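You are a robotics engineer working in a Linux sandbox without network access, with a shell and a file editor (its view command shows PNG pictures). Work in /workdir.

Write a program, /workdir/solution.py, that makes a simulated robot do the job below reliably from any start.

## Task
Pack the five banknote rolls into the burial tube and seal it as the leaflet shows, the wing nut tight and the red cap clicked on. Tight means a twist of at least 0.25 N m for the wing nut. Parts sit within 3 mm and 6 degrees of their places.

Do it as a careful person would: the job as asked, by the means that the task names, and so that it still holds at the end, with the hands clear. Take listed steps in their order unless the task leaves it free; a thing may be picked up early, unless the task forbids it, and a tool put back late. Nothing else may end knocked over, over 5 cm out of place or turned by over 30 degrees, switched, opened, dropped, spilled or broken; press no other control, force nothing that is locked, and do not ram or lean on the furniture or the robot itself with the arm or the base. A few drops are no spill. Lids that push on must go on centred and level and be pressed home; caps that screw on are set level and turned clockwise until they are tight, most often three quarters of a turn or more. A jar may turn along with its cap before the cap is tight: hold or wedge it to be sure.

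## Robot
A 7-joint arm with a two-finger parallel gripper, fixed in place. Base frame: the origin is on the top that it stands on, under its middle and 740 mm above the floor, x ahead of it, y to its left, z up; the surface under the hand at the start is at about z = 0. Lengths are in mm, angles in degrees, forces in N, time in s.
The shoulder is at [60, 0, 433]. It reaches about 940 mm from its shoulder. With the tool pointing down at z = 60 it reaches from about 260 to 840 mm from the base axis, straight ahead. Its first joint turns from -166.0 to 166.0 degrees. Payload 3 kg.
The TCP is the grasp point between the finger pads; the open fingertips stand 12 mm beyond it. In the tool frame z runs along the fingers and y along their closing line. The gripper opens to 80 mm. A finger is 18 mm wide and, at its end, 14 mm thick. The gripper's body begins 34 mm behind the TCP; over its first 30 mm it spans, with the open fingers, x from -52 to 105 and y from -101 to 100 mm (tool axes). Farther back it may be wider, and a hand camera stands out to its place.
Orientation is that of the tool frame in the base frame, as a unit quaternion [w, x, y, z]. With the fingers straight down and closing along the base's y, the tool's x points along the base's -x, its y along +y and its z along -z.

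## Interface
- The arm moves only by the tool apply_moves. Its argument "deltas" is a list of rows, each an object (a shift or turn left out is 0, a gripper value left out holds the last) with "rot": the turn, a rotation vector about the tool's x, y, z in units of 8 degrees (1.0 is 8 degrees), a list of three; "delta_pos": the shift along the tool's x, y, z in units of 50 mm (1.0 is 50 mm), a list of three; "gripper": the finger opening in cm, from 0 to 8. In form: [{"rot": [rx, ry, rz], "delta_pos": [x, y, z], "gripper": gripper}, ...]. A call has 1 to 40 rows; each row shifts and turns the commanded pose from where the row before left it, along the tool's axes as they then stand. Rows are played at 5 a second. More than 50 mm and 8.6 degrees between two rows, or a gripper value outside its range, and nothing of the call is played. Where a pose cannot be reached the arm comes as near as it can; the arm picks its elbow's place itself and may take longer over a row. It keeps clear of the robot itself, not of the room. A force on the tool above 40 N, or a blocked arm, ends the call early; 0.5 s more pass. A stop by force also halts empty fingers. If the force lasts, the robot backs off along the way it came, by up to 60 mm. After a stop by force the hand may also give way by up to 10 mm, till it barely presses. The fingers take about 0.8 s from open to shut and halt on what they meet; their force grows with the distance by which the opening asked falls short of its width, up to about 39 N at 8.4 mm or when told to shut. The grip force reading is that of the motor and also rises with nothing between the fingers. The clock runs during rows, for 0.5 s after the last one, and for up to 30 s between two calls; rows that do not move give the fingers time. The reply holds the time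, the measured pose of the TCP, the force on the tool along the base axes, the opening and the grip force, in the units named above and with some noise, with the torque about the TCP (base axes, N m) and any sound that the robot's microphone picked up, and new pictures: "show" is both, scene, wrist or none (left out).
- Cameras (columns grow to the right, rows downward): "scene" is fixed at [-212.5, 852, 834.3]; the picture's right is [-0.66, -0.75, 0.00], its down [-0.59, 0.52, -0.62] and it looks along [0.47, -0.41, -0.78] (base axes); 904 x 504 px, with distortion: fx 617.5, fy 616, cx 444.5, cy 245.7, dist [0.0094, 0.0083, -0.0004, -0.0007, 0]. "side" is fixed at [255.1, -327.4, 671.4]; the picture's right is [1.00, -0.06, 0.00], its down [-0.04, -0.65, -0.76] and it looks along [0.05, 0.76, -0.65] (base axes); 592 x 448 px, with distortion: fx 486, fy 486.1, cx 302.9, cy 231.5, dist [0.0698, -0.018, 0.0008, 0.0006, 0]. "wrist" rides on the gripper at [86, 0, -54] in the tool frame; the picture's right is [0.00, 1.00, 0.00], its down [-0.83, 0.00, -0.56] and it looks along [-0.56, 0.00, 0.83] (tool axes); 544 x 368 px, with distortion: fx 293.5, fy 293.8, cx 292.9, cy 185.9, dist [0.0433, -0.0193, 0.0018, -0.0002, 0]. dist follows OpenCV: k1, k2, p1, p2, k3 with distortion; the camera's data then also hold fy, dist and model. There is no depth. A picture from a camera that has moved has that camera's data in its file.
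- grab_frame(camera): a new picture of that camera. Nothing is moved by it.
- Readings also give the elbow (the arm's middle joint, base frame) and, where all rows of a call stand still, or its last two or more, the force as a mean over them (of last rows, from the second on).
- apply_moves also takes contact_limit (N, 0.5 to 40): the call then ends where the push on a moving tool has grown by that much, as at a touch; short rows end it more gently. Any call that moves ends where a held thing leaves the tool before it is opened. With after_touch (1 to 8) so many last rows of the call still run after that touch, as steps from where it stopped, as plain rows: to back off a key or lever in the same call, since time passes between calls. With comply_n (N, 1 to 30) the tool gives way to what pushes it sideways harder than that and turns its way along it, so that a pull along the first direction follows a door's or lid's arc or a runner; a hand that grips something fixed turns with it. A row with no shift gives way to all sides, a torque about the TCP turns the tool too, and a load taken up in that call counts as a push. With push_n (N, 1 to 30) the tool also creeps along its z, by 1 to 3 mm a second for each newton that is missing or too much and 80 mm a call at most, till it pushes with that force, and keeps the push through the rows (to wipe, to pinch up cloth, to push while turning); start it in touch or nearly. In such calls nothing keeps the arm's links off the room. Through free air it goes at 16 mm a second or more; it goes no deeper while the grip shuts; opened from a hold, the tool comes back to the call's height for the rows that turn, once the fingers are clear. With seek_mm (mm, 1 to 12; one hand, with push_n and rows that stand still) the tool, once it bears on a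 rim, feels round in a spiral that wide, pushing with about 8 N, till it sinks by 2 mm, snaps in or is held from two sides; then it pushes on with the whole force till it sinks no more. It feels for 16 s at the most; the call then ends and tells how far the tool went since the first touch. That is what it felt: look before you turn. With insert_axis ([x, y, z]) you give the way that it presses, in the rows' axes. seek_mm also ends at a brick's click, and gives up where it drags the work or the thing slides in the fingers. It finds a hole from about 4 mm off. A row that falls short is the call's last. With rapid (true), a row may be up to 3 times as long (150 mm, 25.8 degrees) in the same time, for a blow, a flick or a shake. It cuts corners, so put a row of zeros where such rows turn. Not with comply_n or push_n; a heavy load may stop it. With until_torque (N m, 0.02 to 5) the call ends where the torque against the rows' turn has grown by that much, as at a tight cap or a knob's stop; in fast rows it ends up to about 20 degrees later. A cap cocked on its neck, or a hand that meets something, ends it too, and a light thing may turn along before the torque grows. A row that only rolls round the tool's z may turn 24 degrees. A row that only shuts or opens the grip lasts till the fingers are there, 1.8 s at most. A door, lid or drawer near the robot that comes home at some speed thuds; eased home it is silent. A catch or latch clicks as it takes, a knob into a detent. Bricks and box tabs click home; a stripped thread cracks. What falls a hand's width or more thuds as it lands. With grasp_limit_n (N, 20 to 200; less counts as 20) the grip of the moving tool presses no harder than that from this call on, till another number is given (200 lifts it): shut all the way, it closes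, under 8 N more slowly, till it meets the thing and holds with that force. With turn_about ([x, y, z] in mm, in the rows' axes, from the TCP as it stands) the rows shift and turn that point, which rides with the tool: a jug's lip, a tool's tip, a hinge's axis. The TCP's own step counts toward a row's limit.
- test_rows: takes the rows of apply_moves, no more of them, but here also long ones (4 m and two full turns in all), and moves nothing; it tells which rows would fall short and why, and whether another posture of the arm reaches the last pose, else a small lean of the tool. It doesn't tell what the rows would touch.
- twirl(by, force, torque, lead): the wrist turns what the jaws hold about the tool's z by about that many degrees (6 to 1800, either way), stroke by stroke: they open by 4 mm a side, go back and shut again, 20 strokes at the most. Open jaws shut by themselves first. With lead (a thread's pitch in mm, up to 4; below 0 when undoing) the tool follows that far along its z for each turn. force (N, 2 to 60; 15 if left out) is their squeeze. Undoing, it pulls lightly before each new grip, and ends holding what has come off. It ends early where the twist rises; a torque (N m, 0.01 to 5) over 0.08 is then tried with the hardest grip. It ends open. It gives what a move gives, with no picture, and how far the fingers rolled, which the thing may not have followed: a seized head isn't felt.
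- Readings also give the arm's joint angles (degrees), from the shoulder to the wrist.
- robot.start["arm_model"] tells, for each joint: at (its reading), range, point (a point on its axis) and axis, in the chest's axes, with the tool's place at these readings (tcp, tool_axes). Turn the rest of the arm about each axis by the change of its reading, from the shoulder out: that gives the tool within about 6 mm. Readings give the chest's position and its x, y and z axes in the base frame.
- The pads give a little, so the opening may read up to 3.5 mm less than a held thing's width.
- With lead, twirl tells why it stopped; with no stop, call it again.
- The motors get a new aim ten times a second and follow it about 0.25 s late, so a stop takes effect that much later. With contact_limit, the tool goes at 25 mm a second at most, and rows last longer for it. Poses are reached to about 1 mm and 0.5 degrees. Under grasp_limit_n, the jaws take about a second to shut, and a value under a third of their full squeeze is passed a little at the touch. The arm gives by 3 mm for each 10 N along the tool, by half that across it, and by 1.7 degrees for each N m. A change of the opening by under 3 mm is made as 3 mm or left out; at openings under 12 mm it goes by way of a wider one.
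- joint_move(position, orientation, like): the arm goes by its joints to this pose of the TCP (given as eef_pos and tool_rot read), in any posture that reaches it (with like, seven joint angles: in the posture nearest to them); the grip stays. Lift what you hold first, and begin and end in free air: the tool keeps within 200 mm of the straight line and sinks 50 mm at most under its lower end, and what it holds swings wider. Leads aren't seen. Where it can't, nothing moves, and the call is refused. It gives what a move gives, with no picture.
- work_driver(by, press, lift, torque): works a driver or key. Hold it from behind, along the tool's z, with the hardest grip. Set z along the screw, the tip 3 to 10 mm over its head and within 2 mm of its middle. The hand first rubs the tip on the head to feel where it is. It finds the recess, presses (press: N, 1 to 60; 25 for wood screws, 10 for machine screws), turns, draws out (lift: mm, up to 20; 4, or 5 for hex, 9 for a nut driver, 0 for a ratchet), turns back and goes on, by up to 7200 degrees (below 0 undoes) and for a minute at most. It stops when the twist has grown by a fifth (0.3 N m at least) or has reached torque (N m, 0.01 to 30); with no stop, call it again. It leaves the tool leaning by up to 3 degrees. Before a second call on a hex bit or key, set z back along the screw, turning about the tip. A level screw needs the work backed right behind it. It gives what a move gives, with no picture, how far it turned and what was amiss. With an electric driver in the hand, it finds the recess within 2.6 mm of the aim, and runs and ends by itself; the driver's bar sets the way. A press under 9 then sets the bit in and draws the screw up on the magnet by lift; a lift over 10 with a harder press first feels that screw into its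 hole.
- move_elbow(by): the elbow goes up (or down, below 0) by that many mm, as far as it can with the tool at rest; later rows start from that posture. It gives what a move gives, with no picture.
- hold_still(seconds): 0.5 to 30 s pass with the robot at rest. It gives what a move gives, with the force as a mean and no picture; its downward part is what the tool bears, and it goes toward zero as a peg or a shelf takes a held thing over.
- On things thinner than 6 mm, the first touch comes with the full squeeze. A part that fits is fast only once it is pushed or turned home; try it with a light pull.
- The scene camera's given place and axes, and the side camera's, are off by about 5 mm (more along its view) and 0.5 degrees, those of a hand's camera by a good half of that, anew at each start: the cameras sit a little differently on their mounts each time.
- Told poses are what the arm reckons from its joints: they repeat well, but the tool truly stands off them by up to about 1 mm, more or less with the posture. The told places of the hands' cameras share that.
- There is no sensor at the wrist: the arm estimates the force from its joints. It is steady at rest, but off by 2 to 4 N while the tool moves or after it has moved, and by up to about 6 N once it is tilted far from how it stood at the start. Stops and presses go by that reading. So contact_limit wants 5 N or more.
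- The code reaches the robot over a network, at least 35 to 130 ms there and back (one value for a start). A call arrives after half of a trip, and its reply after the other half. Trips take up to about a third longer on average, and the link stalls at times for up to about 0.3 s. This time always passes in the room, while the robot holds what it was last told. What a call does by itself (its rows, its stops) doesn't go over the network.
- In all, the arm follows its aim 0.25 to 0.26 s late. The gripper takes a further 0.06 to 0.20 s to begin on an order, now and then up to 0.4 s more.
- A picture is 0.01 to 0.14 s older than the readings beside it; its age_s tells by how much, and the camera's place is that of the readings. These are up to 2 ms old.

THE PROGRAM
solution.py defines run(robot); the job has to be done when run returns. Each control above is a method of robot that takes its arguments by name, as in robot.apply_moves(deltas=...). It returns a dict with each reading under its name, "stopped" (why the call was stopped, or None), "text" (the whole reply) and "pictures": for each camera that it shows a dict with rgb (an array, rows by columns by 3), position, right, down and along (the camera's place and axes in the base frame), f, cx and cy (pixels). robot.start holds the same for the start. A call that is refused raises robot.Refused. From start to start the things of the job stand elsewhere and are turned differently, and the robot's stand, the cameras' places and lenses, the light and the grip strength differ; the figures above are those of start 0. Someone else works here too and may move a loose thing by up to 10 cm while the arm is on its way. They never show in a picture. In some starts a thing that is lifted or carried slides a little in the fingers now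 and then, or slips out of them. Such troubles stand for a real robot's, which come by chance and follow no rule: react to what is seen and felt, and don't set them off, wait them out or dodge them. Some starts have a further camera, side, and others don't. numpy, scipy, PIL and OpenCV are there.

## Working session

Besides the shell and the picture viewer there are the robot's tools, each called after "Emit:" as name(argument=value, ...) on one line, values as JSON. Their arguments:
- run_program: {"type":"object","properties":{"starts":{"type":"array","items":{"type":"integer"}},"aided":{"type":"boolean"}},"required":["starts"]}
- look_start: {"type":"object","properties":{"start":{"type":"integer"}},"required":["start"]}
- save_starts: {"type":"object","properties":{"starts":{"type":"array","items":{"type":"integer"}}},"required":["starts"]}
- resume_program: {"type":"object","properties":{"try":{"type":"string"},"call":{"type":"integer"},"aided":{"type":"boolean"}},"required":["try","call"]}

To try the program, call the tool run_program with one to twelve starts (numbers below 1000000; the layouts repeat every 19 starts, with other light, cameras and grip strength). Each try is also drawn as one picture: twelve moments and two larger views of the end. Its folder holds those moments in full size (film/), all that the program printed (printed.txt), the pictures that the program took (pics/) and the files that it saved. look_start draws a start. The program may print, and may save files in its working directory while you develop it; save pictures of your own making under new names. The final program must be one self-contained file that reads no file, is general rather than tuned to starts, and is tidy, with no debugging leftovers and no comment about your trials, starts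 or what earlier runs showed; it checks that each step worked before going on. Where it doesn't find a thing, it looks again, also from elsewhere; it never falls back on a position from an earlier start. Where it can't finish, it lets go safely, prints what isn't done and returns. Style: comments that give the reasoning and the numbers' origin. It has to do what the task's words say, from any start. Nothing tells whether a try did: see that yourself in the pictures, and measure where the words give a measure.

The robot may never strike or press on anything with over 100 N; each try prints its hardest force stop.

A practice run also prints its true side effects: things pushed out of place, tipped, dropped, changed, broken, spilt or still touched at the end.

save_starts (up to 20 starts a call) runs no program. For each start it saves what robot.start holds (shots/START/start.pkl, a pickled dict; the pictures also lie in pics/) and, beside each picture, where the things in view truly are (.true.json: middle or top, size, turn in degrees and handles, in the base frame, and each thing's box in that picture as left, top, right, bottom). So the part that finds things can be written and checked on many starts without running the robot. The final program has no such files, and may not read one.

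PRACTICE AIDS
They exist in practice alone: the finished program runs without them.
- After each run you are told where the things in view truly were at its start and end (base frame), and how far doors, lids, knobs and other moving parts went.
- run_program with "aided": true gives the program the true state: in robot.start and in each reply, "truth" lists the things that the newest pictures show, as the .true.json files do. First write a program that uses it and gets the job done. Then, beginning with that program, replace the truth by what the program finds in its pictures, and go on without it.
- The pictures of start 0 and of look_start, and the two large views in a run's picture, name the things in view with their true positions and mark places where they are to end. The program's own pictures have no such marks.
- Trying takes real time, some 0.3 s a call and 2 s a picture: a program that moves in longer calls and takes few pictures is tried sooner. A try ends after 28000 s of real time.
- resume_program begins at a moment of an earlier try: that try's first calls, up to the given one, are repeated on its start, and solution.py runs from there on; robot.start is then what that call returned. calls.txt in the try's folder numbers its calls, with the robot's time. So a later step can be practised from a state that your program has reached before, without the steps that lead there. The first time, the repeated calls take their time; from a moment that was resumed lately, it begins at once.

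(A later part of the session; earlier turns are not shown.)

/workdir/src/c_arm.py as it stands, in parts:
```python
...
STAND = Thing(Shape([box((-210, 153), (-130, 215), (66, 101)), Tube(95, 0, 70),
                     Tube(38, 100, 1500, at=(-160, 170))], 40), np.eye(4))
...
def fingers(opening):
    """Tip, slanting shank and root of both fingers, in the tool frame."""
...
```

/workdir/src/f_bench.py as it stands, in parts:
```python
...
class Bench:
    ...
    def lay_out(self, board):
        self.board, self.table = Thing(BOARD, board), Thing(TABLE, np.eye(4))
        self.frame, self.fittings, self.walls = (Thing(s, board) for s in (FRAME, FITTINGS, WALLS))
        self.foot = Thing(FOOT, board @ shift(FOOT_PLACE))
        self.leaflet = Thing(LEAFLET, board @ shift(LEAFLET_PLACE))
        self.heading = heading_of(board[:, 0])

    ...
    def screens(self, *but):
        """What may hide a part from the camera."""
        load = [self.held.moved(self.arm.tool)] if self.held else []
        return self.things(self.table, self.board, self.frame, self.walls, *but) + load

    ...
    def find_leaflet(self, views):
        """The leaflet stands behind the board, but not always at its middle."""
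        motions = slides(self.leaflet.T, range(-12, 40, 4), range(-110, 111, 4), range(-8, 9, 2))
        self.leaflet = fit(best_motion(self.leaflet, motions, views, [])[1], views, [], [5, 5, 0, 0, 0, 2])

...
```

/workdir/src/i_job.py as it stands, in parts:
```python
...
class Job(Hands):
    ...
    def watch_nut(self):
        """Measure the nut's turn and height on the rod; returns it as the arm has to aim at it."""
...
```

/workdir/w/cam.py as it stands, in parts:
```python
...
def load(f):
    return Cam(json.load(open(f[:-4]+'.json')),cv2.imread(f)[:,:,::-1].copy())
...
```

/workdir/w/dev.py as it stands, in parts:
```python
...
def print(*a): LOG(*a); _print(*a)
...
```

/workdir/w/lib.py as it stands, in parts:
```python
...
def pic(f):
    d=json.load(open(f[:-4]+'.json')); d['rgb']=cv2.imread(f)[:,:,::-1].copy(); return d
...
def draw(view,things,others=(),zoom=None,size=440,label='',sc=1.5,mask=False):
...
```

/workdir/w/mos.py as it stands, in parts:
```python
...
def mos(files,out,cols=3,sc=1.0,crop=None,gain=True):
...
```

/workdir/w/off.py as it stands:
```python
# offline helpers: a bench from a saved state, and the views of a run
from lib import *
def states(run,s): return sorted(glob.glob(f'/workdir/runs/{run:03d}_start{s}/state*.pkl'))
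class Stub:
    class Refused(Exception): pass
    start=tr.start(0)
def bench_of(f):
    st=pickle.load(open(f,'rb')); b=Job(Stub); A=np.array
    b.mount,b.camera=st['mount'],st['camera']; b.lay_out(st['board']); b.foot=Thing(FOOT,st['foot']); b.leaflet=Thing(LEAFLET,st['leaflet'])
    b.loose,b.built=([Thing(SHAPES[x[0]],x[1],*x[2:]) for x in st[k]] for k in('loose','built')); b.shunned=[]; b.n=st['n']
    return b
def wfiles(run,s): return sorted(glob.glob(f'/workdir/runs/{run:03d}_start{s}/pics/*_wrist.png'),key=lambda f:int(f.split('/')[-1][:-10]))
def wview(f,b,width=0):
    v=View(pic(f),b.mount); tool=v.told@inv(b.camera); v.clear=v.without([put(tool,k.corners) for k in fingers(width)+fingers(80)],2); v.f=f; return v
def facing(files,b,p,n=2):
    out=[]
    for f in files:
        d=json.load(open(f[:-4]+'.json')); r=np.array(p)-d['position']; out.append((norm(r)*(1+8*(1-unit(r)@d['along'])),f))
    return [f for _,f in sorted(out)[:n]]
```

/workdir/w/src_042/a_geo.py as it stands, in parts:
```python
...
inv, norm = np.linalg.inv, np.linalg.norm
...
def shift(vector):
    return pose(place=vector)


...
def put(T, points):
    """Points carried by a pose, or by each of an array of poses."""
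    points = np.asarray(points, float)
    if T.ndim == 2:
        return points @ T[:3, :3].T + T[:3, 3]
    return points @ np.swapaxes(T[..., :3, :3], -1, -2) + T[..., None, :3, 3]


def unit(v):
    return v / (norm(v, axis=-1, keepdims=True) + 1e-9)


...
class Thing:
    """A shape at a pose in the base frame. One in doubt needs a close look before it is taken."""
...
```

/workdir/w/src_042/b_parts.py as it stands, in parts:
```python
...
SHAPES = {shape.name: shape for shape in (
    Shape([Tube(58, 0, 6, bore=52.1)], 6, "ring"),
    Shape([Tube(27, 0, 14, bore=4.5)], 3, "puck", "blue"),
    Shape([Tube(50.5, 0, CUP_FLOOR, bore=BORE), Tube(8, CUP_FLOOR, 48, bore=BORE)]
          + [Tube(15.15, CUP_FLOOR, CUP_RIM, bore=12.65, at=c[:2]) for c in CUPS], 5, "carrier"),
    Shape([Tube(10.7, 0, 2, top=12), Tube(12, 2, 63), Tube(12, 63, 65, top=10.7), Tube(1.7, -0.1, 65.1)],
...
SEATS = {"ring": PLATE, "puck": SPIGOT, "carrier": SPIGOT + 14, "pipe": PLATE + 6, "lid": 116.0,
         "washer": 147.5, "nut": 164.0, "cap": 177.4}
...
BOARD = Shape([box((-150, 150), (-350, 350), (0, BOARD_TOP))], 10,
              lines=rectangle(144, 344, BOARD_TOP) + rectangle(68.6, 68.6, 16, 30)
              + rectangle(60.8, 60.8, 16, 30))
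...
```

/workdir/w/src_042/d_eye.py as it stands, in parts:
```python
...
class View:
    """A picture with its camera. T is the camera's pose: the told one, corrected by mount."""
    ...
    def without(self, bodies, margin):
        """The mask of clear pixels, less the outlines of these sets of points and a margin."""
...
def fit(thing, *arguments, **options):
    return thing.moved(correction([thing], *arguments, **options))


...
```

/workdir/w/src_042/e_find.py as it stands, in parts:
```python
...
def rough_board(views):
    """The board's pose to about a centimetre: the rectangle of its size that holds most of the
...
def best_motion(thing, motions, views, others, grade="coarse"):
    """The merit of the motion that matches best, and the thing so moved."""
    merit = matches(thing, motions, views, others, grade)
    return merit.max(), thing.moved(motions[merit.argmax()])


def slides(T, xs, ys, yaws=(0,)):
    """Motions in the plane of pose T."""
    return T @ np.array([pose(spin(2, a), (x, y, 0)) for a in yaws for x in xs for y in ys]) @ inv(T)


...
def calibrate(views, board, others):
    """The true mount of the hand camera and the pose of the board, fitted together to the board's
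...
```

Emit:
run_program(starts=[138,139,140,141,142,143,144,145,146,147,148,149])

```text
start 138: the program ran to its end; ended at 926 s after 445 calls; force stops 0; side effects: none; picture: runs/047_start138/film.png
truly, at the start (base frame, mm): seal ring middle [387.0, -161.0, 17.0], turned -135.0 degrees; drying puck middle [221.0, -122.0, 15.0], turned -139.0 degrees; roll carrier middle [290.0, -50.0, 32.0], turned -135.0 degrees; orange banknote roll middle [503.0, -141.0, 41.0], turned 40.0 degrees; orange banknote roll middle [520.0, 45.0, 12.0], turned 136.0 degrees; orange banknote roll middle [602.0, -133.0, 12.0], turned -131.0 degrees; orange banknote roll middle [393.0, 90.0, 41.0], turned -39.0 degrees; orange banknote roll middle [516.0, -41.0, 41.0], turned -118.0 degrees; drain pipe middle [175.0, -368.0, 63.0], turned 38.0 degrees; tube lid middle [46.0, -293.0, 24.0], turned -135.0 degrees; sealing washer middle [-116.0, -397.0, 9.0], turned 60.0 degrees; wing nut middle [98.0, -551.0, 19.0], turned 125.0 degrees; rod cap middle [13.0, -504.0, 16.0], turned -154.0 degrees; burial tube leaflet middle [412.0, -412.0, 133.0], turned -135.0 degrees; tube foot middle [246.0, -246.0, 101.0], turned -135.0 degrees; green parts board middle [225.0, -225.0, 8.0], turned -135.0 degrees
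truly, at the end (base frame, mm): seal ring middle [246.0, -246.0, 21.0], turned 151.0 degrees; drying puck middle [247.0, -246.0, 39.0], turned -25.0 degrees; roll carrier middle [246.0, -246.0, 70.0], turned -135.0 degrees; orange banknote roll middle [278.0, -230.0, 83.0], turned 96.0 degrees; orange banknote roll middle [231.0, -276.0, 83.0], turned 98.0 degrees; orange banknote roll middle [272.0, -270.0, 83.0], turned 88.0 degrees; orange banknote roll middle [241.0, -212.0, 83.0], turned -4.0 degrees; orange banknote roll middle [211.0, -241.0, 83.0], turned 106.0 degrees; drain pipe middle [246.0, -246.0, 79.0], turned 62.0 degrees; tube lid middle [246.0, -246.0, 140.0], turned -91.0 degrees; sealing washer middle [246.0, -247.0, 160.0], turned -49.0 degrees; wing nut middle [246.0, -246.0, 176.0], turned -174.0 degrees; rod cap middle [246.0, -246.0, 197.0], turned -38.0 degrees; tube foot middle [246.0, -246.0, 101.0], turned -136.0 degrees; green parts board middle [225.0, -225.0, 8.0], turned -135.0 degrees; burial tube leaflet middle [412.0, -412.0, 133.0], turned -135.0 degrees
Trouble with the puck: the puck is not where it was.
The nut resists with 0.62 N m.
The cap has clicked.
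The tube is packed and sealed.

start 139: the program ran to its end; ended at 809 s after 383 calls; force stops 0; side effects: none; picture: runs/047_start139/film.png
truly, at the start (base frame, mm): seal ring middle [388.0, 210.0, 17.0], turned -90.0 degrees; drying puck middle [218.0, 120.0, 15.0], turned -90.0 degrees; roll carrier middle [240.0, 220.0, 32.0], turned -90.0 degrees; orange banknote roll middle [465.0, 385.0, 41.0], turned 9.0 degrees; orange banknote roll middle [373.0, 345.0, 41.0], turned -90.0 degrees; orange banknote roll middle [320.0, 382.0, 41.0], turned 22.0 degrees; orange banknote roll middle [262.0, 377.0, 41.0], turned 32.0 degrees; orange banknote roll middle [170.0, 345.0, 41.0], turned 18.0 degrees; drain pipe middle [388.0, -121.0, 63.0], turned -139.0 degrees; tube lid middle [240.0, -125.0, 24.0], turned -90.0 degrees; sealing washer middle [262.0, -305.0, 11.0], turned 112.0 degrees; wing nut middle [441.0, -285.0, 19.0], turned 178.0 degrees; rod cap middle [317.0, -297.0, 15.0], turned 17.0 degrees
truly, at the end (base frame, mm): seal ring middle [348.0, 50.0, 21.0], turned -132.0 degrees; drying puck middle [347.0, 51.0, 39.0], turned -134.0 degrees; roll carrier middle [348.0, 50.0, 70.0], turned -91.0 degrees; orange banknote roll middle [384.0, 50.0, 83.0], turned -34.0 degrees; orange banknote roll middle [319.0, 30.0, 83.0], turned 139.0 degrees; orange banknote roll middle [359.0, 84.0, 83.0], turned -11.0 degrees; orange banknote roll middle [358.0, 17.0, 83.0], turned -50.0 degrees; orange banknote roll middle [321.0, 71.0, 83.0], turned 48.0 degrees; drain pipe middle [348.0, 50.0, 79.0], turned -148.0 degrees; tube lid middle [348.0, 50.0, 140.0], turned -70.0 degrees; sealing washer middle [348.0, 50.0,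 160.0], turned 15.0 degrees; wing nut middle [348.0, 50.0, 176.0], turned -158.0 degrees; rod cap middle [348.0, 50.0, 197.0], turned -5.0 degrees; tube foot middle [348.0, 50.0, 101.0], turned -91.0 degrees; green parts board middle [318.0, 50.0, 8.0], turned -90.0 degrees; burial tube leaflet middle [583.0, 50.0, 133.0], turned -90.0 degrees
The nut resists with 1.20 N m.
The cap has clicked.
The tube is packed and sealed.

start 140: the program ran to its end; ended at 1014 s after 472 calls; force stops 0; side effects: none; picture: runs/047_start140/film.png
truly, at the start (base frame, mm): seal ring middle [388.0, 560.0, 17.0], turned -90.0 degrees; drying puck middle [233.0, 464.0, 15.0], turned -40.0 degrees; roll carrier middle [240.0, 570.0, 32.0], turned -90.0 degrees; orange banknote roll middle [425.0, 729.0, 41.0], turned 170.0 degrees; orange banknote roll middle [455.0, 661.0, 41.0], turned -3.0 degrees; orange banknote roll middle [295.0, 737.0, 41.0], turned 123.0 degrees; orange banknote roll middle [132.0, 699.0, 12.0], turned -91.0 degrees; orange banknote roll middle [216.0, 801.0, 12.0], turned 0.0 degrees; drain pipe middle [388.0, 240.0, 63.0], turned -90.0 degrees; tube lid middle [240.0, 225.0, 24.0], turned -90.0 degrees; sealing washer middle [386.0, 47.0, 11.0], turned 30.0 degrees; wing nut middle [450.0, 39.0, 14.0], turned -110.0 degrees; rod cap middle [293.0, 60.0, 16.0], turned -101.0 degrees; green parts board middle [318.0, 400.0, 8.0], turned -90.0 degrees; tube foot middle [348.0, 400.0, 101.0], turned -90.0 degrees
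truly, at the end (base frame, mm): seal ring middle [348.0, 400.0, 21.0], turned -110.0 degrees; roll carrier middle [348.0, 400.0, 70.0], turned -91.0 degrees; orange banknote roll middle [319.0, 421.0, 83.0], turned -39.0 degrees; orange banknote roll middle [358.0, 366.0, 83.0], turned 105.0 degrees; orange banknote roll middle [319.0, 380.0, 83.0], turned -179.0 degrees; orange banknote roll middle [382.0, 399.0, 83.0], turned 16.0 degrees; orange banknote roll middle [359.0, 432.0, 83.0], turned 10.0 degrees; drain pipe middle [348.0, 400.0, 79.0], turned -81.0 degrees; tube lid middle [349.0, 400.0, 140.0], turned -71.0 degrees; sealing washer middle [348.0, 401.0, 160.0], turned -171.0 degrees; wing nut middle [348.0, 400.0, 176.0], turned 154.0 degrees; rod cap middle [348.0, 400.0, 197.0], turned -73.0 degrees; tube foot middle [348.0, 400.0, 101.0], turned -91.0 degrees; green parts board middle [318.0, 400.0, 8.0], turned -90.0 degrees; burial tube leaflet middle [583.0, 400.0, 133.0], turned -90.0 degrees
Trouble with the roll: the arm was stopped on its way (the held thing left the tool; the commanded pose is now the measured one).
Trouble with the washer: there is no room to take the washer.
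The nut resists with 0.51 N m.
Trouble with the nut: the nut is not seen on the rod.
The nut resists with 0.57 N m.
Trouble with the nut: the nut is not seen on the rod.
The nut resists with 1.11 N m.
The cap has clicked.
The tube is packed and sealed.

start 141: the program ran to its end; ended at 837 s after 406 calls; force stops 0; side effects: none; picture: runs/047_start141/film.png
truly, at the start (base frame, mm): seal ring middle [388.0, 460.0, 17.0], turned -90.0 degrees; drying puck middle [218.0, 370.0, 15.0], turned -90.0 degrees; roll carrier middle [240.0, 470.0, 32.0], turned -90.0 degrees; orange banknote roll middle [124.0, 622.0, 12.0], turned 91.0 degrees; orange banknote roll middle [508.0, 555.0, 12.0], turned -92.0 degrees; orange banknote roll middle [370.0, 649.0, 41.0], turned 121.0 degrees; orange banknote roll middle [300.0, 643.0, 41.0], turned -22.0 degrees; orange banknote roll middle [478.0, 660.0, 33.0], turned 29.0 degrees; drain pipe middle [388.0, 140.0, 63.0], turned -90.0 degrees; tube lid middle [240.0, 125.0, 24.0], turned -90.0 degrees; sealing washer middle [370.0, 5.0, 13.0], turned 135.0 degrees; wing nut middle [442.0, 52.0, 19.0], turned 3.0 degrees; rod cap middle [349.0, -49.0, 16.0], turned -1.0 degrees; green parts board middle [318.0, 300.0, 8.0], turned -90.0 degrees
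truly, at the end (base frame, mm): seal ring middle [349.0, 300.0, 21.0], turned -110.0 degrees; drying puck middle [349.0, 300.0, 39.0], turned -51.0 degrees; roll carrier middle [348.0, 300.0, 70.0], turned -92.0 degrees; orange banknote roll middle [382.0, 299.0, 83.0], turned 117.0 degrees; orange banknote roll middle [360.0, 334.0, 83.0], turned 145.0 degrees; orange banknote roll middle [321.0, 322.0, 83.0], turned -31.0 degrees; orange banknote roll middle [357.0, 267.0, 83.0], turned 68.0 degrees; orange banknote roll middle [318.0, 281.0, 83.0], turned -48.0 degrees; drain pipe middle [348.0, 300.0, 79.0], turned -72.0 degrees; tube lid middle [348.0, 300.0, 140.0], turned -70.0 degrees; sealing washer middle [348.0, 300.0, 160.0], turned -177.0 degrees; wing nut middle [348.0, 300.0, 176.0], turned 41.0 degrees; rod cap middle [348.0, 300.0, 197.0], turned -71.0 degrees; tube foot middle [348.0, 300.0, 101.0], turned -91.0 degrees; green parts board middle [318.0, 300.0, 8.0], turned -90.0 degrees; burial tube leaflet middle [583.0, 300.0, 133.0], turned -90.0 degrees
Trouble with the roll: the roll is not where it was.
The nut resists with 0.66 N m.
The cap has clicked.
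The tube is packed and sealed.

start 142: the program ran to its end; ended at 805 s after 387 calls; force stops 0; side effects: none; picture: runs/047_start142/film.png
truly, at the start (base frame, mm): seal ring middle [388.0, 160.0, 17.0], turned -90.0 degrees; drying puck middle [218.0, 70.0, 15.0], turned -90.0 degrees; roll carrier middle [240.0, 170.0, 32.0], turned -90.0 degrees; orange banknote roll middle [367.0, 341.0, 41.0], turned 82.0 degrees; orange banknote roll middle [191.0, 340.0, 41.0], turned 172.0 degrees; orange banknote roll middle [448.0, 342.0, 41.0], turned -77.0 degrees; orange banknote roll middle [312.0, 400.0, 12.0], turned 177.0 degrees; orange banknote roll middle [208.0, 295.0, 41.0], turned -90.0 degrees; drain pipe middle [395.0, -186.0, 63.0], turned 11.0 degrees; tube lid middle [240.0, -175.0, 24.0], turned -90.0 degrees; sealing washer middle [313.0, -338.0, 13.0], turned -41.0 degrees; wing nut middle [366.0, -327.0, 19.0], turned 89.0 degrees; rod cap middle [466.0, -304.0, 16.0], turned 128.0 degrees; burial tube leaflet middle [583.0, 0.0, 133.0], turned -90.0 degrees; tube foot middle [348.0, 0.0, 101.0], turned -90.0 degrees; green parts board middle [318.0, 0.0, 8.0], turned -90.0 degrees
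truly, at the end (base frame, mm): seal ring middle [349.0, 1.0, 21.0], turned -161.0 degrees; drying puck middle [349.0, 0.0, 39.0], turned -131.0 degrees; roll carrier middle [347.0, 0.0, 70.0], turned -89.0 degrees; orange banknote roll middle [359.0, 33.0, 83.0], turned 63.0 degrees; orange banknote roll middle [358.0, -33.0, 83.0], turned -136.0 degrees; orange banknote roll middle [382.0, 1.0, 83.0], turned -65.0 degrees; drain pipe middle [347.0, 0.0, 79.0], turned 11.0 degrees; tube lid middle [348.0, 1.0, 140.0], turned -70.0 degrees; sealing washer middle [348.0, 0.0, 160.0], turned 8.0 degrees; wing nut middle [348.0, 0.0, 176.0], turned 41.0 degrees; rod cap middle [348.0, 0.0, 197.0], turned -59.0 degrees; tube foot middle [348.0, 0.0, 101.0], turned -91.0 degrees; green parts board middle [318.0, 0.0, 8.0], turned -90.0 degrees; burial tube leaflet middle [583.0, 0.0, 133.0], turned -90.0 degrees
The nut resists with 0.53 N m.
The cap has clicked.
The tube is packed and sealed.

start 143: the program ran to its end; ended at 815 s after 409 calls; force stops 0; side effects: none; picture: runs/047_start143/film.png
truly, at the start (base frame, mm): seal ring middle [458.0, -91.0, 17.0], turned -135.0 degrees; drying puck middle [247.0, -79.0, 15.0], turned -154.0 degrees; roll carrier middle [361.0, 21.0, 32.0], turned -135.0 degrees; orange banknote roll middle [681.0, 22.0, 12.0], turned 134.0 degrees; orange banknote roll middle [532.0, 49.0, 41.0], turned -78.0 degrees; orange banknote roll middle [598.0, 29.0, 41.0], turned 97.0 degrees; orange banknote roll middle [593.0, 106.0, 12.0], turned -44.0 degrees; orange banknote roll middle [470.0, 152.0, 41.0], turned 124.0 degrees; drain pipe middle [232.0, -317.0, 63.0], turned -135.0 degrees; tube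 lid middle [117.0, -223.0, 24.0], turned -135.0 degrees; sealing washer middle [134.0, -458.0, 13.0], turned -147.0 degrees; wing nut middle [-24.0, -297.0, 19.0], turned 8.0 degrees; rod cap middle [60.0, -373.0, 16.0], turned 163.0 degrees; tube foot middle [317.0, -175.0, 101.0], turned -135.0 degrees; green parts board middle [296.0, -154.0, 8.0], turned -135.0 degrees
truly, at the end (base frame, mm): seal ring middle [317.0, -176.0, 21.0], turned -179.0 degrees; drying puck middle [317.0, -176.0, 39.0], turned -159.0 degrees; roll carrier middle [317.0, -176.0, 70.0], turned -135.0 degrees; orange banknote roll middle [342.0, -201.0, 83.0], turned -133.0 degrees; orange banknote roll middle [312.0, -141.0, 83.0], turned 12.0 degrees; orange banknote roll middle [301.0, -206.0, 83.0], turned 23.0 degrees; orange banknote roll middle [349.0, -160.0, 83.0], turned 70.0 degrees; drain pipe middle [317.0, -176.0, 79.0], turned -141.0 degrees; tube lid middle [317.0, -175.0, 140.0], turned -100.0 degrees; sealing washer middle [317.0, -175.0, 160.0], turned -100.0 degrees; wing nut middle [317.0, -175.0, 176.0], turned -10.0 degrees; rod cap middle [317.0, -175.0, 197.0], turned -82.0 degrees; tube foot middle [317.0, -175.0, 101.0], turned -136.0 degrees; green parts board middle [296.0, -154.0, 8.0], turned -135.0 degrees; burial tube leaflet middle [483.0, -341.0, 133.0], turned -135.0 degrees
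The nut resists with 0.62 N m.
The cap has clicked.
The tube is packed and sealed.

start 144: the program ran to its end; ended at 866 s after 424 calls; force stops 0; side effects: none; picture: runs/047_start144/film.png
truly, at the start (base frame, mm): seal ring middle [388.0, 160.0, 17.0], turned -90.0 degrees; drying puck middle [218.0, 70.0, 15.0], turned -90.0 degrees; roll carrier middle [240.0, 170.0, 32.0], turned -90.0 degrees; orange banknote roll middle [405.0, 346.0, 41.0], turned -45.0 degrees; orange banknote roll middle [277.0, 340.0, 41.0], turned -144.0 degrees; orange banknote roll middle [323.0, 327.0, 41.0], turned -176.0 degrees; orange banknote roll middle [512.0, 259.0, 12.0], turned 90.0 degrees; orange banknote roll middle [244.0, 395.0, 12.0], turned 178.0 degrees; drain pipe middle [388.0, -160.0, 63.0], turned -90.0 degrees; tube lid middle [240.0, -175.0, 24.0], turned -90.0 degrees; sealing washer middle [207.0, -297.0, 13.0], turned -179.0 degrees; wing nut middle [370.0, -327.0, 19.0], turned 2.0 degrees; rod cap middle [186.0, -336.0, 16.0], turned 24.0 degrees; burial tube leaflet middle [583.0, 0.0, 133.0], turned -90.0 degrees; tube foot middle [348.0, 0.0, 101.0], turned -90.0 degrees
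truly, at the end (base frame, mm): seal ring middle [348.0, 0.0, 21.0], turned -142.0 degrees; drying puck middle [348.0, 1.0, 39.0], turned -91.0 degrees; roll carrier middle [348.0, 0.0, 70.0], turned -92.0 degrees; orange banknote roll middle [320.0, 22.0, 83.0], turned 4.0 degrees; orange banknote roll middle [358.0, -34.0, 83.0], turned 144.0 degrees; orange banknote roll middle [319.0, -20.0, 83.0], turned 52.0 degrees; orange banknote roll middle [383.0, -1.0, 83.0], turned -138.0 degrees; orange banknote roll middle [360.0, 34.0, 83.0], turned -14.0 degrees; drain pipe middle [348.0, 0.0, 79.0], turned -80.0 degrees; tube lid middle [348.0, 0.0, 140.0], turned -50.0 degrees; sealing washer middle [347.0, 0.0, 160.0], turned -128.0 degrees; wing nut middle [348.0, 0.0, 176.0], turned 37.0 degrees; rod cap middle [348.0, 0.0, 197.0], turned -50.0 degrees; tube foot middle [348.0, 0.0, 101.0], turned -91.0 degrees; green parts board middle [318.0, 0.0, 8.0], turned -90.0 degrees; burial tube leaflet middle [583.0, 0.0, 133.0], turned -90.0 degrees
Trouble with the nut: the nut is not between the fingers.
The nut resists with 0.52 N m.
The cap has clicked.
The tube is packed and sealed.

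start 145: the program ran to its end; ended at 833 s after 396 calls; force stops 0; side effects: none; picture: runs/047_start145/film.png
truly, at the start (base frame, mm): seal ring middle [388.0, 160.0, 17.0], turned -90.0 degrees; drying puck middle [218.0, 70.0, 15.0], turned -90.0 degrees; roll carrier middle [240.0, 170.0, 32.0], turned -90.0 degrees; orange banknote roll middle [208.0, 296.0, 41.0], turned 88.0 degrees; orange banknote roll middle [286.0, 394.0, 12.0], turned 0.0 degrees; orange banknote roll middle [342.0, 318.0, 41.0], turned -40.0 degrees; orange banknote roll middle [196.0, 344.0, 41.0], turned 3.0 degrees; orange banknote roll middle [440.0, 342.0, 41.0], turned -27.0 degrees; drain pipe middle [388.0, -160.0, 63.0], turned -90.0 degrees; tube lid middle [240.0, -175.0, 24.0], turned -90.0 degrees; sealing washer middle [413.0, -295.0, 13.0], turned -90.0 degrees; wing nut middle [393.0, -349.0, 19.0], turned -113.0 degrees; rod cap middle [480.0, -265.0, 7.0], turned 0.0 degrees; burial tube leaflet middle [582.0, 17.0, 133.0], turned -89.0 degrees; tube foot middle [348.0, 0.0, 101.0], turned -90.0 degrees; green parts board middle [318.0, 0.0, 8.0], turned -90.0 degrees
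truly, at the end (base frame, mm): seal ring middle [349.0, 0.0, 21.0], turned -139.0 degrees; drying puck middle [348.0, 0.0, 39.0], turned -91.0 degrees; roll carrier middle [348.0, 0.0, 70.0], turned -91.0 degrees; orange banknote roll middle [319.0, -20.0, 83.0], turned -52.0 degrees; orange banknote roll middle [382.0, -1.0, 83.0], turned 132.0 degrees; orange banknote roll middle [359.0, 33.0, 83.0], turned -72.0 degrees; orange banknote roll middle [319.0, 20.0, 83.0], turned 34.0 degrees; drain pipe middle [348.0, 0.0, 79.0], turned -71.0 degrees; tube lid middle [348.0, 0.0, 140.0], turned -51.0 degrees; sealing washer middle [348.0, 0.0, 160.0], turned -48.0 degrees; wing nut middle [348.0, 0.0, 176.0], turned -139.0 degrees; rod cap middle [348.0, 0.0, 197.0], turned -80.0 degrees; tube foot middle [348.0, 0.0, 101.0], turned -91.0 degrees; green parts board middle [318.0, 0.0, 8.0], turned -90.0 degrees; burial tube leaflet middle [582.0, 17.0, 133.0], turned -89.0 degrees
The nut resists with 0.58 N m.
The cap has clicked.
The tube is packed and sealed.

start 146: the program ran to its end; ended at 1150 s after 468 calls; force stops 0; side effects: none; picture: runs/047_start146/film.png
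truly, at the start (base frame, mm): seal ring middle [388.0, -40.0, 17.0], turned -90.0 degrees; drying puck middle [218.0, -130.0, 15.0], turned -90.0 degrees; roll carrier middle [240.0, -30.0, 32.0], turned -90.0 degrees; orange banknote roll middle [428.0, 95.0, 41.0], turned -90.0 degrees; orange banknote roll middle [398.0, 139.0, 41.0], turned -93.0 degrees; orange banknote roll middle [356.0, 196.0, 12.0], turned 179.0 degrees; orange banknote roll middle [307.0, 130.0, 41.0], turned 85.0 degrees; orange banknote roll middle [525.0, 63.0, 12.0], turned -80.0 degrees; drain pipe middle [388.0, -360.0, 63.0], turned -90.0 degrees; tube lid middle [240.0, -375.0, 24.0], turned -90.0 degrees; sealing washer middle [375.0, -539.0, 13.0], turned -90.0 degrees; wing nut middle [294.0, -528.0, 19.0], turned 148.0 degrees; rod cap middle [265.0, -595.0, 8.0], turned -52.0 degrees; tube foot middle [348.0, -200.0, 101.0], turned -90.0 degrees; green parts board middle [318.0, -200.0, 8.0], turned -90.0 degrees
truly, at the end (base frame, mm): seal ring middle [348.0, -200.0, 21.0], turned 178.0 degrees; drying puck middle [348.0, -200.0, 39.0], turned -61.0 degrees; roll carrier middle [347.0, -200.0, 70.0], turned -90.0 degrees; orange banknote roll middle [319.0, -178.0, 83.0], turned -12.0 degrees; orange banknote roll middle [319.0, -220.0, 83.0], turned 180.0 degrees; orange banknote roll middle [358.0, -233.0, 83.0], turned -69.0 degrees; orange banknote roll middle [358.0, -167.0, 83.0], turned 76.0 degrees; orange banknote roll middle [382.0, -200.0, 83.0], turned 150.0 degrees; drain pipe middle [348.0, -200.0, 79.0], turned -100.0 degrees; tube lid middle [348.0, -200.0, 140.0], turned -51.0 degrees; sealing washer middle [348.0, -199.0, 160.0], turned 30.0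 degrees; wing nut middle [348.0, -200.0, 176.0], turned 149.0 degrees; rod cap middle [348.0, -200.0, 197.0], turned -57.0 degrees; tube foot middle [348.0, -200.0, 101.0], turned -91.0 degrees; green parts board middle [318.0, -200.0, 8.0], turned -90.0 degrees; burial tube leaflet middle [583.0, -200.0, 133.0], turned -90.0 degrees
Trouble with the roll: the hand did not arrive (stopped in row 7: the held thing left the tool; the commanded pose is now the measured one).
Trouble with the roll: the hand did not arrive (stopped in row 6: the held thing left the tool; the commanded pose is now the measured one).
Trouble with the roll: the hand did not arrive (stopped in row 8: the held thing left the tool; the commanded pose is now the measured one).
The nut resists with 0.51 N m.
The cap has clicked.
The tube is packed and sealed.

start 147: the program ran to its end; ended at 800 s after 385 calls; force stops 0; side effects: none; picture: runs/047_start147/film.png
truly, at the start (base frame, mm): seal ring middle [388.0, 210.0, 17.0], turned -90.0 degrees; drying puck middle [218.0, 120.0, 15.0], turned -90.0 degrees; roll carrier middle [240.0, 220.0, 32.0], turned -90.0 degrees; orange banknote roll middle [115.0, 348.0, 12.0], turned 90.0 degrees; orange banknote roll middle [467.0, 295.0, 41.0], turned 12.0 degrees; orange banknote roll middle [346.0, 351.0, 41.0], turned 34.0 degrees; orange banknote roll middle [399.0, 382.0, 41.0], turned 80.0 degrees; orange banknote roll middle [285.0, 434.0, 12.0], turned -7.0 degrees; drain pipe middle [397.0, -97.0, 63.0], turned -17.0 degrees; tube lid middle [240.0, -125.0, 24.0], turned -90.0 degrees; sealing washer middle [267.0, -299.0, 13.0], turned -157.0 degrees; wing nut middle [402.0, -248.0, 19.0], turned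 84.0 degrees; rod cap middle [454.0, -268.0, 15.0], turned -97.0 degrees; burial tube leaflet middle [583.0, 50.0, 133.0], turned -90.0 degrees; tube foot middle [348.0, 50.0, 101.0], turned -90.0 degrees; green parts board middle [318.0, 50.0, 8.0], turned -90.0 degrees
truly, at the end (base frame, mm): seal ring middle [349.0, 50.0, 21.0], turned -130.0 degrees; drying puck middle [348.0, 49.0, 39.0], turned -80.0 degrees; roll carrier middle [348.0, 50.0, 70.0], turned -90.0 degrees; orange banknote roll middle [382.0, 50.0, 83.0], turned 33.0 degrees; orange banknote roll middle [359.0, 17.0, 83.0], turned -90.0 degrees; orange banknote roll middle [320.0, 30.0, 83.0], turned -137.0 degrees; orange banknote roll middle [320.0, 71.0, 83.0], turned -178.0 degrees; orange banknote roll middle [358.0, 83.0, 83.0], turned 149.0 degrees; drain pipe middle [348.0, 50.0, 79.0], turned 15.0 degrees; tube lid middle [348.0, 51.0, 140.0], turned -50.0 degrees; sealing washer middle [348.0, 51.0, 160.0], turned -104.0 degrees; wing nut middle [348.0, 50.0, 176.0], turned 71.0 degrees; rod cap middle [348.0, 50.0, 197.0], turned -81.0 degrees; tube foot middle [348.0, 50.0, 101.0], turned -91.0 degrees; green parts board middle [318.0, 50.0, 8.0], turned -90.0 degrees; burial tube leaflet middle [583.0, 50.0, 133.0], turned -90.0 degrees
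The nut resists with 0.53 N m.
The cap has clicked.
The tube is packed and sealed.

start 148: the program ran to its end; ended at 890 s after 416 calls; force stops 0; side effects: none; picture: runs/047_start148/film.png
truly, at the start (base frame, mm): seal ring middle [388.0, 460.0, 17.0], turned -90.0 degrees; drying puck middle [218.0, 370.0, 15.0], turned -90.0 degrees; roll carrier middle [240.0, 470.0, 32.0], turned -90.0 degrees; orange banknote roll middle [524.0, 559.0, 12.0], turned -85.0 degrees; orange banknote roll middle [339.0, 618.0, 41.0], turned 91.0 degrees; orange banknote roll middle [437.0, 640.0, 41.0], turned -133.0 degrees; orange banknote roll middle [209.0, 641.0, 41.0], turned -139.0 degrees; orange banknote roll middle [278.0, 644.0, 41.0], turned 106.0 degrees; drain pipe middle [395.0, 114.0, 63.0], turned 93.0 degrees; tube lid middle [240.0, 125.0, 24.0], turned -90.0 degrees; sealing washer middle [447.0, -2.0, 13.0], turned -109.0 degrees; wing nut middle [283.0, -26.0, 19.0], turned 21.0 degrees; rod cap middle [405.0, -34.0, 16.0], turned -50.0 degrees; burial tube leaflet middle [582.0, 290.0, 133.0], turned -90.0 degrees; tube foot middle [348.0, 300.0, 101.0], turned -90.0 degrees; green parts board middle [318.0, 300.0, 8.0], turned -90.0 degrees
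truly, at the end (base frame, mm): seal ring middle [348.0, 301.0, 21.0], turned -118.0 degrees; drying puck middle [348.0, 300.0, 39.0], turned -51.0 degrees; roll carrier middle [348.0, 300.0, 70.0], turned -92.0 degrees; orange banknote roll middle [361.0, 332.0, 83.0], turned -120.0 degrees; orange banknote roll middle [358.0, 267.0, 83.0], turned 178.0 degrees; orange banknote roll middle [319.0, 281.0, 83.0], turned 124.0 degrees; orange banknote roll middle [384.0, 298.0, 83.0], turned -178.0 degrees; orange banknote roll middle [321.0, 321.0, 83.0], turned -56.0 degrees; drain pipe middle [348.0, 300.0, 79.0], turned 144.0 degrees; tube lid middle [348.0, 300.0, 140.0], turned -71.0 degrees; sealing washer middle [347.0, 300.0, 160.0], turned -74.0 degrees; wing nut middle [348.0, 300.0, 176.0], turned 52.0 degrees; rod cap middle [348.0, 300.0, 197.0], turned 27.0 degrees; tube foot middle [348.0, 300.0, 101.0], turned -91.0 degrees; green parts board middle [318.0, 300.0, 8.0], turned -90.0 degrees; burial tube leaflet middle [582.0, 290.0, 133.0], turned -90.0 degrees
Trouble with the ring: the hand did not arrive (stopped in row 5: the held thing left the tool; the commanded pose is now the measured one).
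The nut resists with 0.54 N m.
The cap has clicked.
The tube is packed and sealed.

start 149: the program ran to its end; ended at 972 s after 458 calls; force stops 0; side effects: none; picture: runs/047_start149/film.png
truly, at the start (base frame, mm): seal ring middle [388.0, 110.0, 17.0], turned -90.0 degrees; drying puck middle [218.0, 20.0, 15.0], turned -90.0 degrees; roll carrier middle [240.0, 120.0, 32.0], turned -90.0 degrees; orange banknote roll middle [461.0, 275.0, 41.0], turned 17.0 degrees; orange banknote roll middle [465.0, 229.0, 41.0], turned 133.0 degrees; orange banknote roll middle [331.0, 333.0, 12.0], turned 179.0 degrees; orange banknote roll middle [283.0, 338.0, 12.0], turned 178.0 degrees; orange banknote roll middle [206.0, 341.0, 12.0], turned 177.0 degrees; drain pipe middle [366.0, -183.0, 63.0], turned -90.0 degrees; tube lid middle [240.0, -225.0, 24.0], turned -90.0 degrees; sealing washer middle [197.0, -411.0, 9.0], turned 156.0 degrees; wing nut middle [223.0, -356.0, 19.0], turned 15.0 degrees; rod cap middle [435.0, -395.0, 16.0], turned 26.0 degrees; burial tube leaflet middle [583.0, -50.0, 133.0], turned -90.0 degrees
truly, at the end (base frame, mm): seal ring middle [348.0, -51.0, 21.0], turned -162.0 degrees; drying puck middle [348.0, -50.0, 39.0], turned -70.0 degrees; roll carrier middle [348.0, -50.0, 70.0], turned -90.0 degrees; orange banknote roll middle [320.0, -71.0, 83.0], turned -104.0 degrees; orange banknote roll middle [359.0, -17.0, 83.0], turned 95.0 degrees; orange banknote roll middle [359.0, -83.0, 83.0], turned 151.0 degrees; orange banknote roll middle [383.0, -51.0, 83.0], turned -77.0 degrees; orange banknote roll middle [320.0, -30.0, 83.0], turned 35.0 degrees; drain pipe middle [348.0, -50.0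, 79.0], turned -73.0 degrees; tube lid middle [348.0, -50.0, 140.0], turned -51.0 degrees; sealing washer middle [348.0, -50.0, 160.0], turned 29.0 degrees; wing nut middle [348.0, -50.0, 176.0], turned 31.0 degrees; rod cap middle [348.0, -50.0, 197.0], turned -44.0 degrees; tube foot middle [348.0, -50.0, 101.0], turned -91.0 degrees; green parts board middle [318.0, -50.0, 8.0], turned -90.0 degrees; burial tube leaflet middle [583.0, -50.0, 133.0], turned -90.0 degrees
Trouble with the roll: the hand did not arrive (stopped in row 7: the held thing left the tool; the commanded pose is now the measured one).
Trouble with the pipe: the hand did not arrive (stopped in row 7: the held thing left the tool; the commanded pose is now the measured one).
The nut resists with 0.83 N m.
The cap has clicked.
The tube is packed and sealed.
```

```bash
cd /workdir; cp solution.py w/final_047.py; rm -rf w/src_047; cp -r src w/src_047; grep -il "crack\|strip" runs/*/printed.txt runs/*/log.txt | head; grep -h "pulled" runs/0[12]*/log.txt | sed 's/.*twists=//' | awk -F'[][, ]+' '{m=$(NF-1); if (m>0.75) print}' | tail -30; cat w/meas.py w/mos.py; tail -32 runs/047_start140/calls.txt | head -5; ls runs/047_start140/pics | grep png | tail -16 | tr '\n' ' '
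```

```text
[0.73, 0.79, 1.05, 1.08]
[0.48, 0.4, 0.46, 0.11, 0.3, 0.29, 0.49, 0.52, 0.21, 0.88]
[0.33, 0.72, 0.5, 0.76]
[0.44, 0.43, 0.46, 0.64, 0.82]
[0.16, 0.1, 0.45, 0.17, 0.44, 0.3, 0.51, 0.79]
[0.2, 0.31, 0.41, 0.4, 0.64, 0.81]
[0.36, 0.44, 0.37, 0.31, 0.29, 0.36, 0.39, 0.36, 0.52, 0.67, 0.79]
[0.41, 0.41, 0.23, 0.09, 0.18, 0.43, 0.55, 0.19, 0.46, 0.57, 0.37, 0.81]
[0.48, 0.37, 0.31, 0.29, 0.61, 0.38, 0.28, 0.4, 0.72, 1.0]
[0.46, 0.67, 0.8, 0.82]
[0.48, 0.72, 0.72, 0.83]
[0.56, 0.71, 0.62, 0.79]
import numpy as np
def meas(D):
    for s,(foot,fy,by,cy,rolls) in D.items():
        out=[]
        for ref in (fy,by):
            a=np.radians(ref+90+72*np.arange(5)); cups=np.array(foot)+35.1*np.c_[np.cos(a),np.sin(a)]
            out.append(max(np.linalg.norm(cups-r,axis=1).min() for r in np.array(rolls)))
        print(s,'carrier vs foot %+d, vs board %+d; worst roll vs foot %.1f, vs board %.1f'%((cy-fy+36)%72-36,(cy-by+36)%72-36,*out))
import cv2,sys,glob,numpy as np
def mos(files,out,cols=3,sc=1.0,crop=None,gain=True):
    ims=[]
    for f in files:
        im=cv2.imread(f) if isinstance(f,str) else f
        if crop: im=im[crop[1]:crop[3],crop[0]:crop[2]]
        im=cv2.resize(im,None,fx=sc,fy=sc,interpolation=cv2.INTER_CUBIC)
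        if gain: im=(255*(im/255.)**.7).astype(np.uint8)
        if isinstance(f,str): cv2.putText(im,f.split('/')[-1][:-4],(3,14),0,.5,(0,255,255),1)
        ims.append(im)
    h=max(i.shape[0] for i in ims); w=max(i.shape[1] for i in ims)
    rows=(len(ims)+cols-1)//cols
    M=np.zeros((rows*h,cols*w,3),np.uint8)
    for k,i in enumerate(ims): M[k//cols*h:k//cols*h+i.shape[0],k%cols*w:k%cols*w+i.shape[1]]=i
    cv2.imwrite(out,M)
if __name__=='__main__':
    import argparse
    p=argparse.ArgumentParser(); p.add_argument('f',nargs='+'); p.add_argument('-c',type=int,default=3); p.add_argument('-s',type=float,default=1); p.add_argument('-o',default='/workdir/w/m.png'); p.add_argument('-r',type=int,nargs=4)
    a=p.parse_args(); mos(a.f,a.o,a.c,a.s,a.r)
438 959.3 s apply_moves
439 960.0 s apply_moves
440 961.3 s apply_moves
441 963.3 s apply_moves
442 964.7 s apply_moves
351_wrist.png 354_wrist.png 438_wrist.png 442_wrist.png 462_wrist.png 466_wrist.png 477_wrist.png 479_wrist.png 482_wrist.png 485_wrist.png 488_wrist.png 500_wrist.png 502_wrist.png 509_wrist.png 514_wrist.png 521_wrist.png 
```

```bash
cd /workdir/w; P=../runs/047_start140/pics; python3 mos.py $P/354_wrist.png $P/438_wrist.png $P/442_wrist.png $P/462_wrist.png $P/466_wrist.png $P/477_wrist.png -c 3 -s 1.6 -r 160 0 430 260; python3 - <<'E'
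from off import *
ims=[]
for s,p in ((142,(348,0)),(143,(317,-175)),(140,(348,400))):
    F=wfiles(47,s); best=None
    # the check picture: 260 mm from the carrier
    for f in F:
        d=json.load(open(f[:-4]+'.json')); r=np.array([*p,70])-d['position']
        if abs(norm(r)-260)<25 and unit(r)@d['along']>.999 and 100<int(f.split('/')[-1][:3]): best=f
    print(best); ims.append(best)
mos(ims,'m2.png',3,2,(190,90,400,290))
E
```

```text
/workdir/runs/047_start142/pics/290_wrist.png
/workdir/runs/047_start143/pics/305_wrist.png
/workdir/runs/047_start140/pics/236_wrist.png
```

View /workdir/w/m.png

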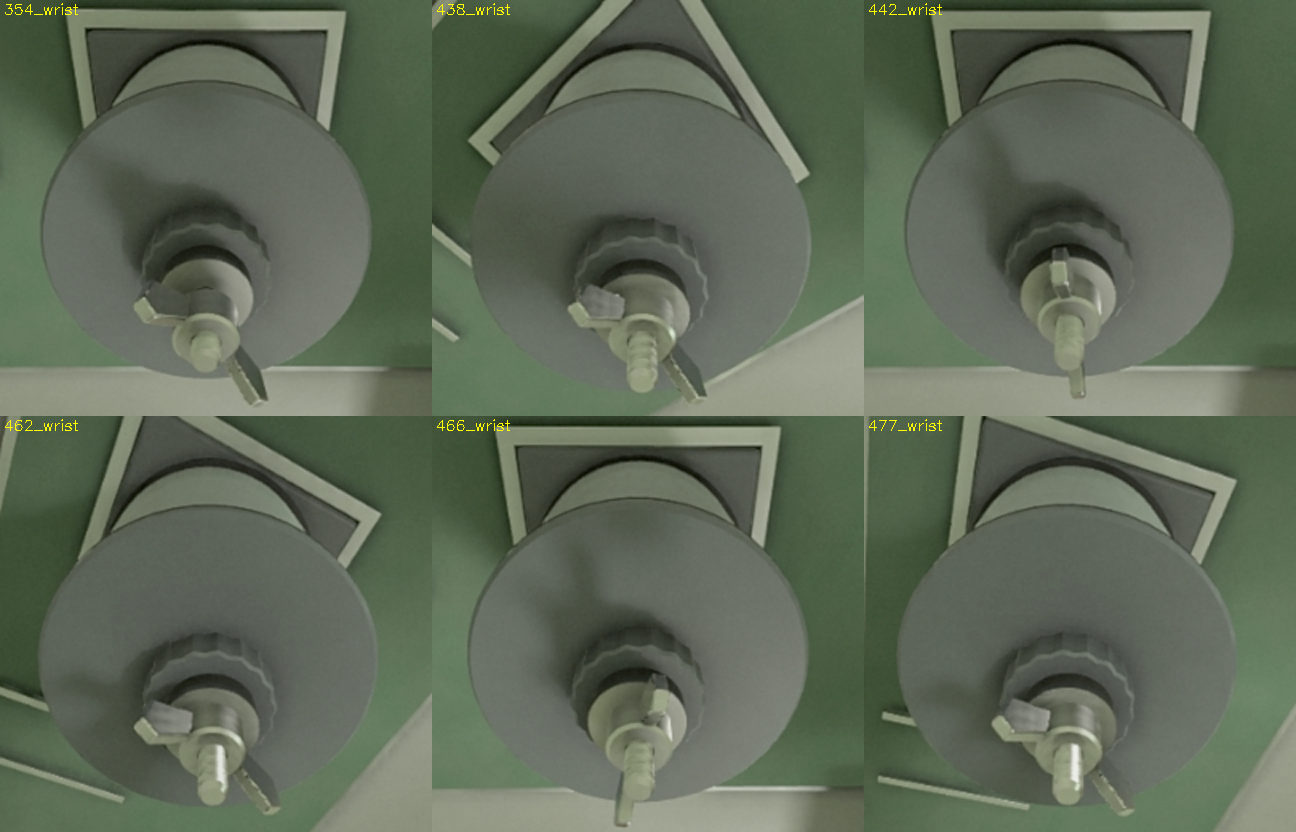

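View /workdir/w/m2.png

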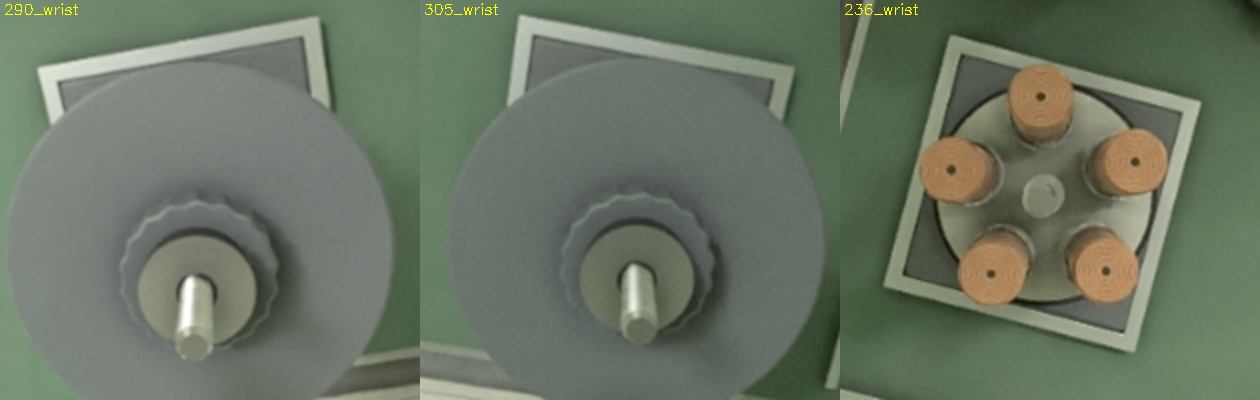

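```bash
cd /workdir/w; cat >> off.py <<'E'
def bench_from(run,s):
    "replay the survey's calibration from a run's first pictures"
    F=wfiles(run,s); b=Job(Stub); V=[View(pic(f)) for f in F[:9]]
    if F[0].endswith('000_wrist.png'): V=V[1:]
    V=V[:8]
    for v in V: v.clear=v.without([put(v.told@inv(b.camera),k.corners) for k in fingers(80)],2)
    B=rough_board(V[:5]); r=np.arange(-21,22,3); B=best_motion(Thing(BOARD,B),slides(B,r,r,np.arange(-3,3.1,.75)),V[:5],[])[1].T
    b.mount,B,miss=calibrate(V,B,[STAND]); b.lay_out(B); b.find_leaflet(V); b.foot=fit(b.foot,V[-3:],[],[.6,.6,0,0,0,0],(2,1.5)); b.V=V
    return b
E
cat > t68.py <<'E'
from off import *
ims=[];N=[];C=[]
for s in range(138,150):
    b=bench_from(47,s); F=wfiles(47,s); p=b.foot.T[:2,3]; out=[]
    for f in F:
        d=json.load(open(f[:-4]+'.json')); r=np.array([*p,70])-d['position']; n=int(f.split('/')[-1][:3])
        if abs(norm(r)-260)<3 and unit(r)@d['along']>.9999 and 100<n: best=f
        eye=np.array(d['position'])
        if n>300 and abs(d['along'][2]+.83)<.01 and abs(norm(eye[:2]-p)-86)<5 and 275<eye[2]<295:
            b.built=[Thing(SHAPES[k],b.foot.T@shift(Z*SEATS[k])) for k in ('ring','puck','carrier','pipe','lid','washer','nut')]
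            v=wview(f,b,80); b.look=lambda **k:v; got={}
            b.trace=lambda what,**k: got.update(k) if what=='nut' else None
            try: b.watch_nut()
            except Trouble: pass
            out.append((n,round(float(got['merit']),2),round(float(got['found'].T[2,3]-got['thing'].T[2,3]),1))); C.append((s,f))
            if s==140: N.append(draw(v,[got['found']],b.screens(b.built[-1]),zoom=got['found'],size=300))
    ims.append(best); print(s,out)
mos(ims,'m2.png',6,1,(190,90,400,290)); mos(N,'m.png',4,gain=False); pickle.dump(C,open('nutpics.pkl','wb'))
E
python3 t68.py
```

```text
138 [(364, 0.38, 8.1), (445, 0.34, 0.2)]
139 [(304, 0.45, 8.4), (390, 0.41, 0.5)]
140 [(354, 0.38, 8.1), (438, 0.22, 0.4), (442, 0.34, 1.5), (462, 0.34, 0.4), (466, 0.27, 0.9), (477, 0.34, 0.4)]
141 [(329, 0.0, 6.9), (338, 0.39, 8.6), (341, 0.34, 8.5), (417, 0.31, 0.4)]
142 [(319, 0.42, 7.4), (395, 0.42, 1.2)]
143 [(334, 0.44, 7.8), (419, 0.39, 0.9)]
144 [(354, 0.35, 8.1), (436, 0.34, 0.9)]
145 [(314, 0.36, 7.5), (402, 0.34, 1.1)]
146 [(399, 0.0, 8.0), (409, 0.4, 8.4), (411, 0.36, 7.4), (486, 0.35, 0.7)]
147 [(314, 0.37, 8.5), (395, 0.32, 0.5)]
148 [(306, 0.0, 3.6), (345, 0.35, 8.0), (425, 0.34, 1.5)]
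149 [(389, 0.44, 8.2), (468, 0.4, 0.9)]
```

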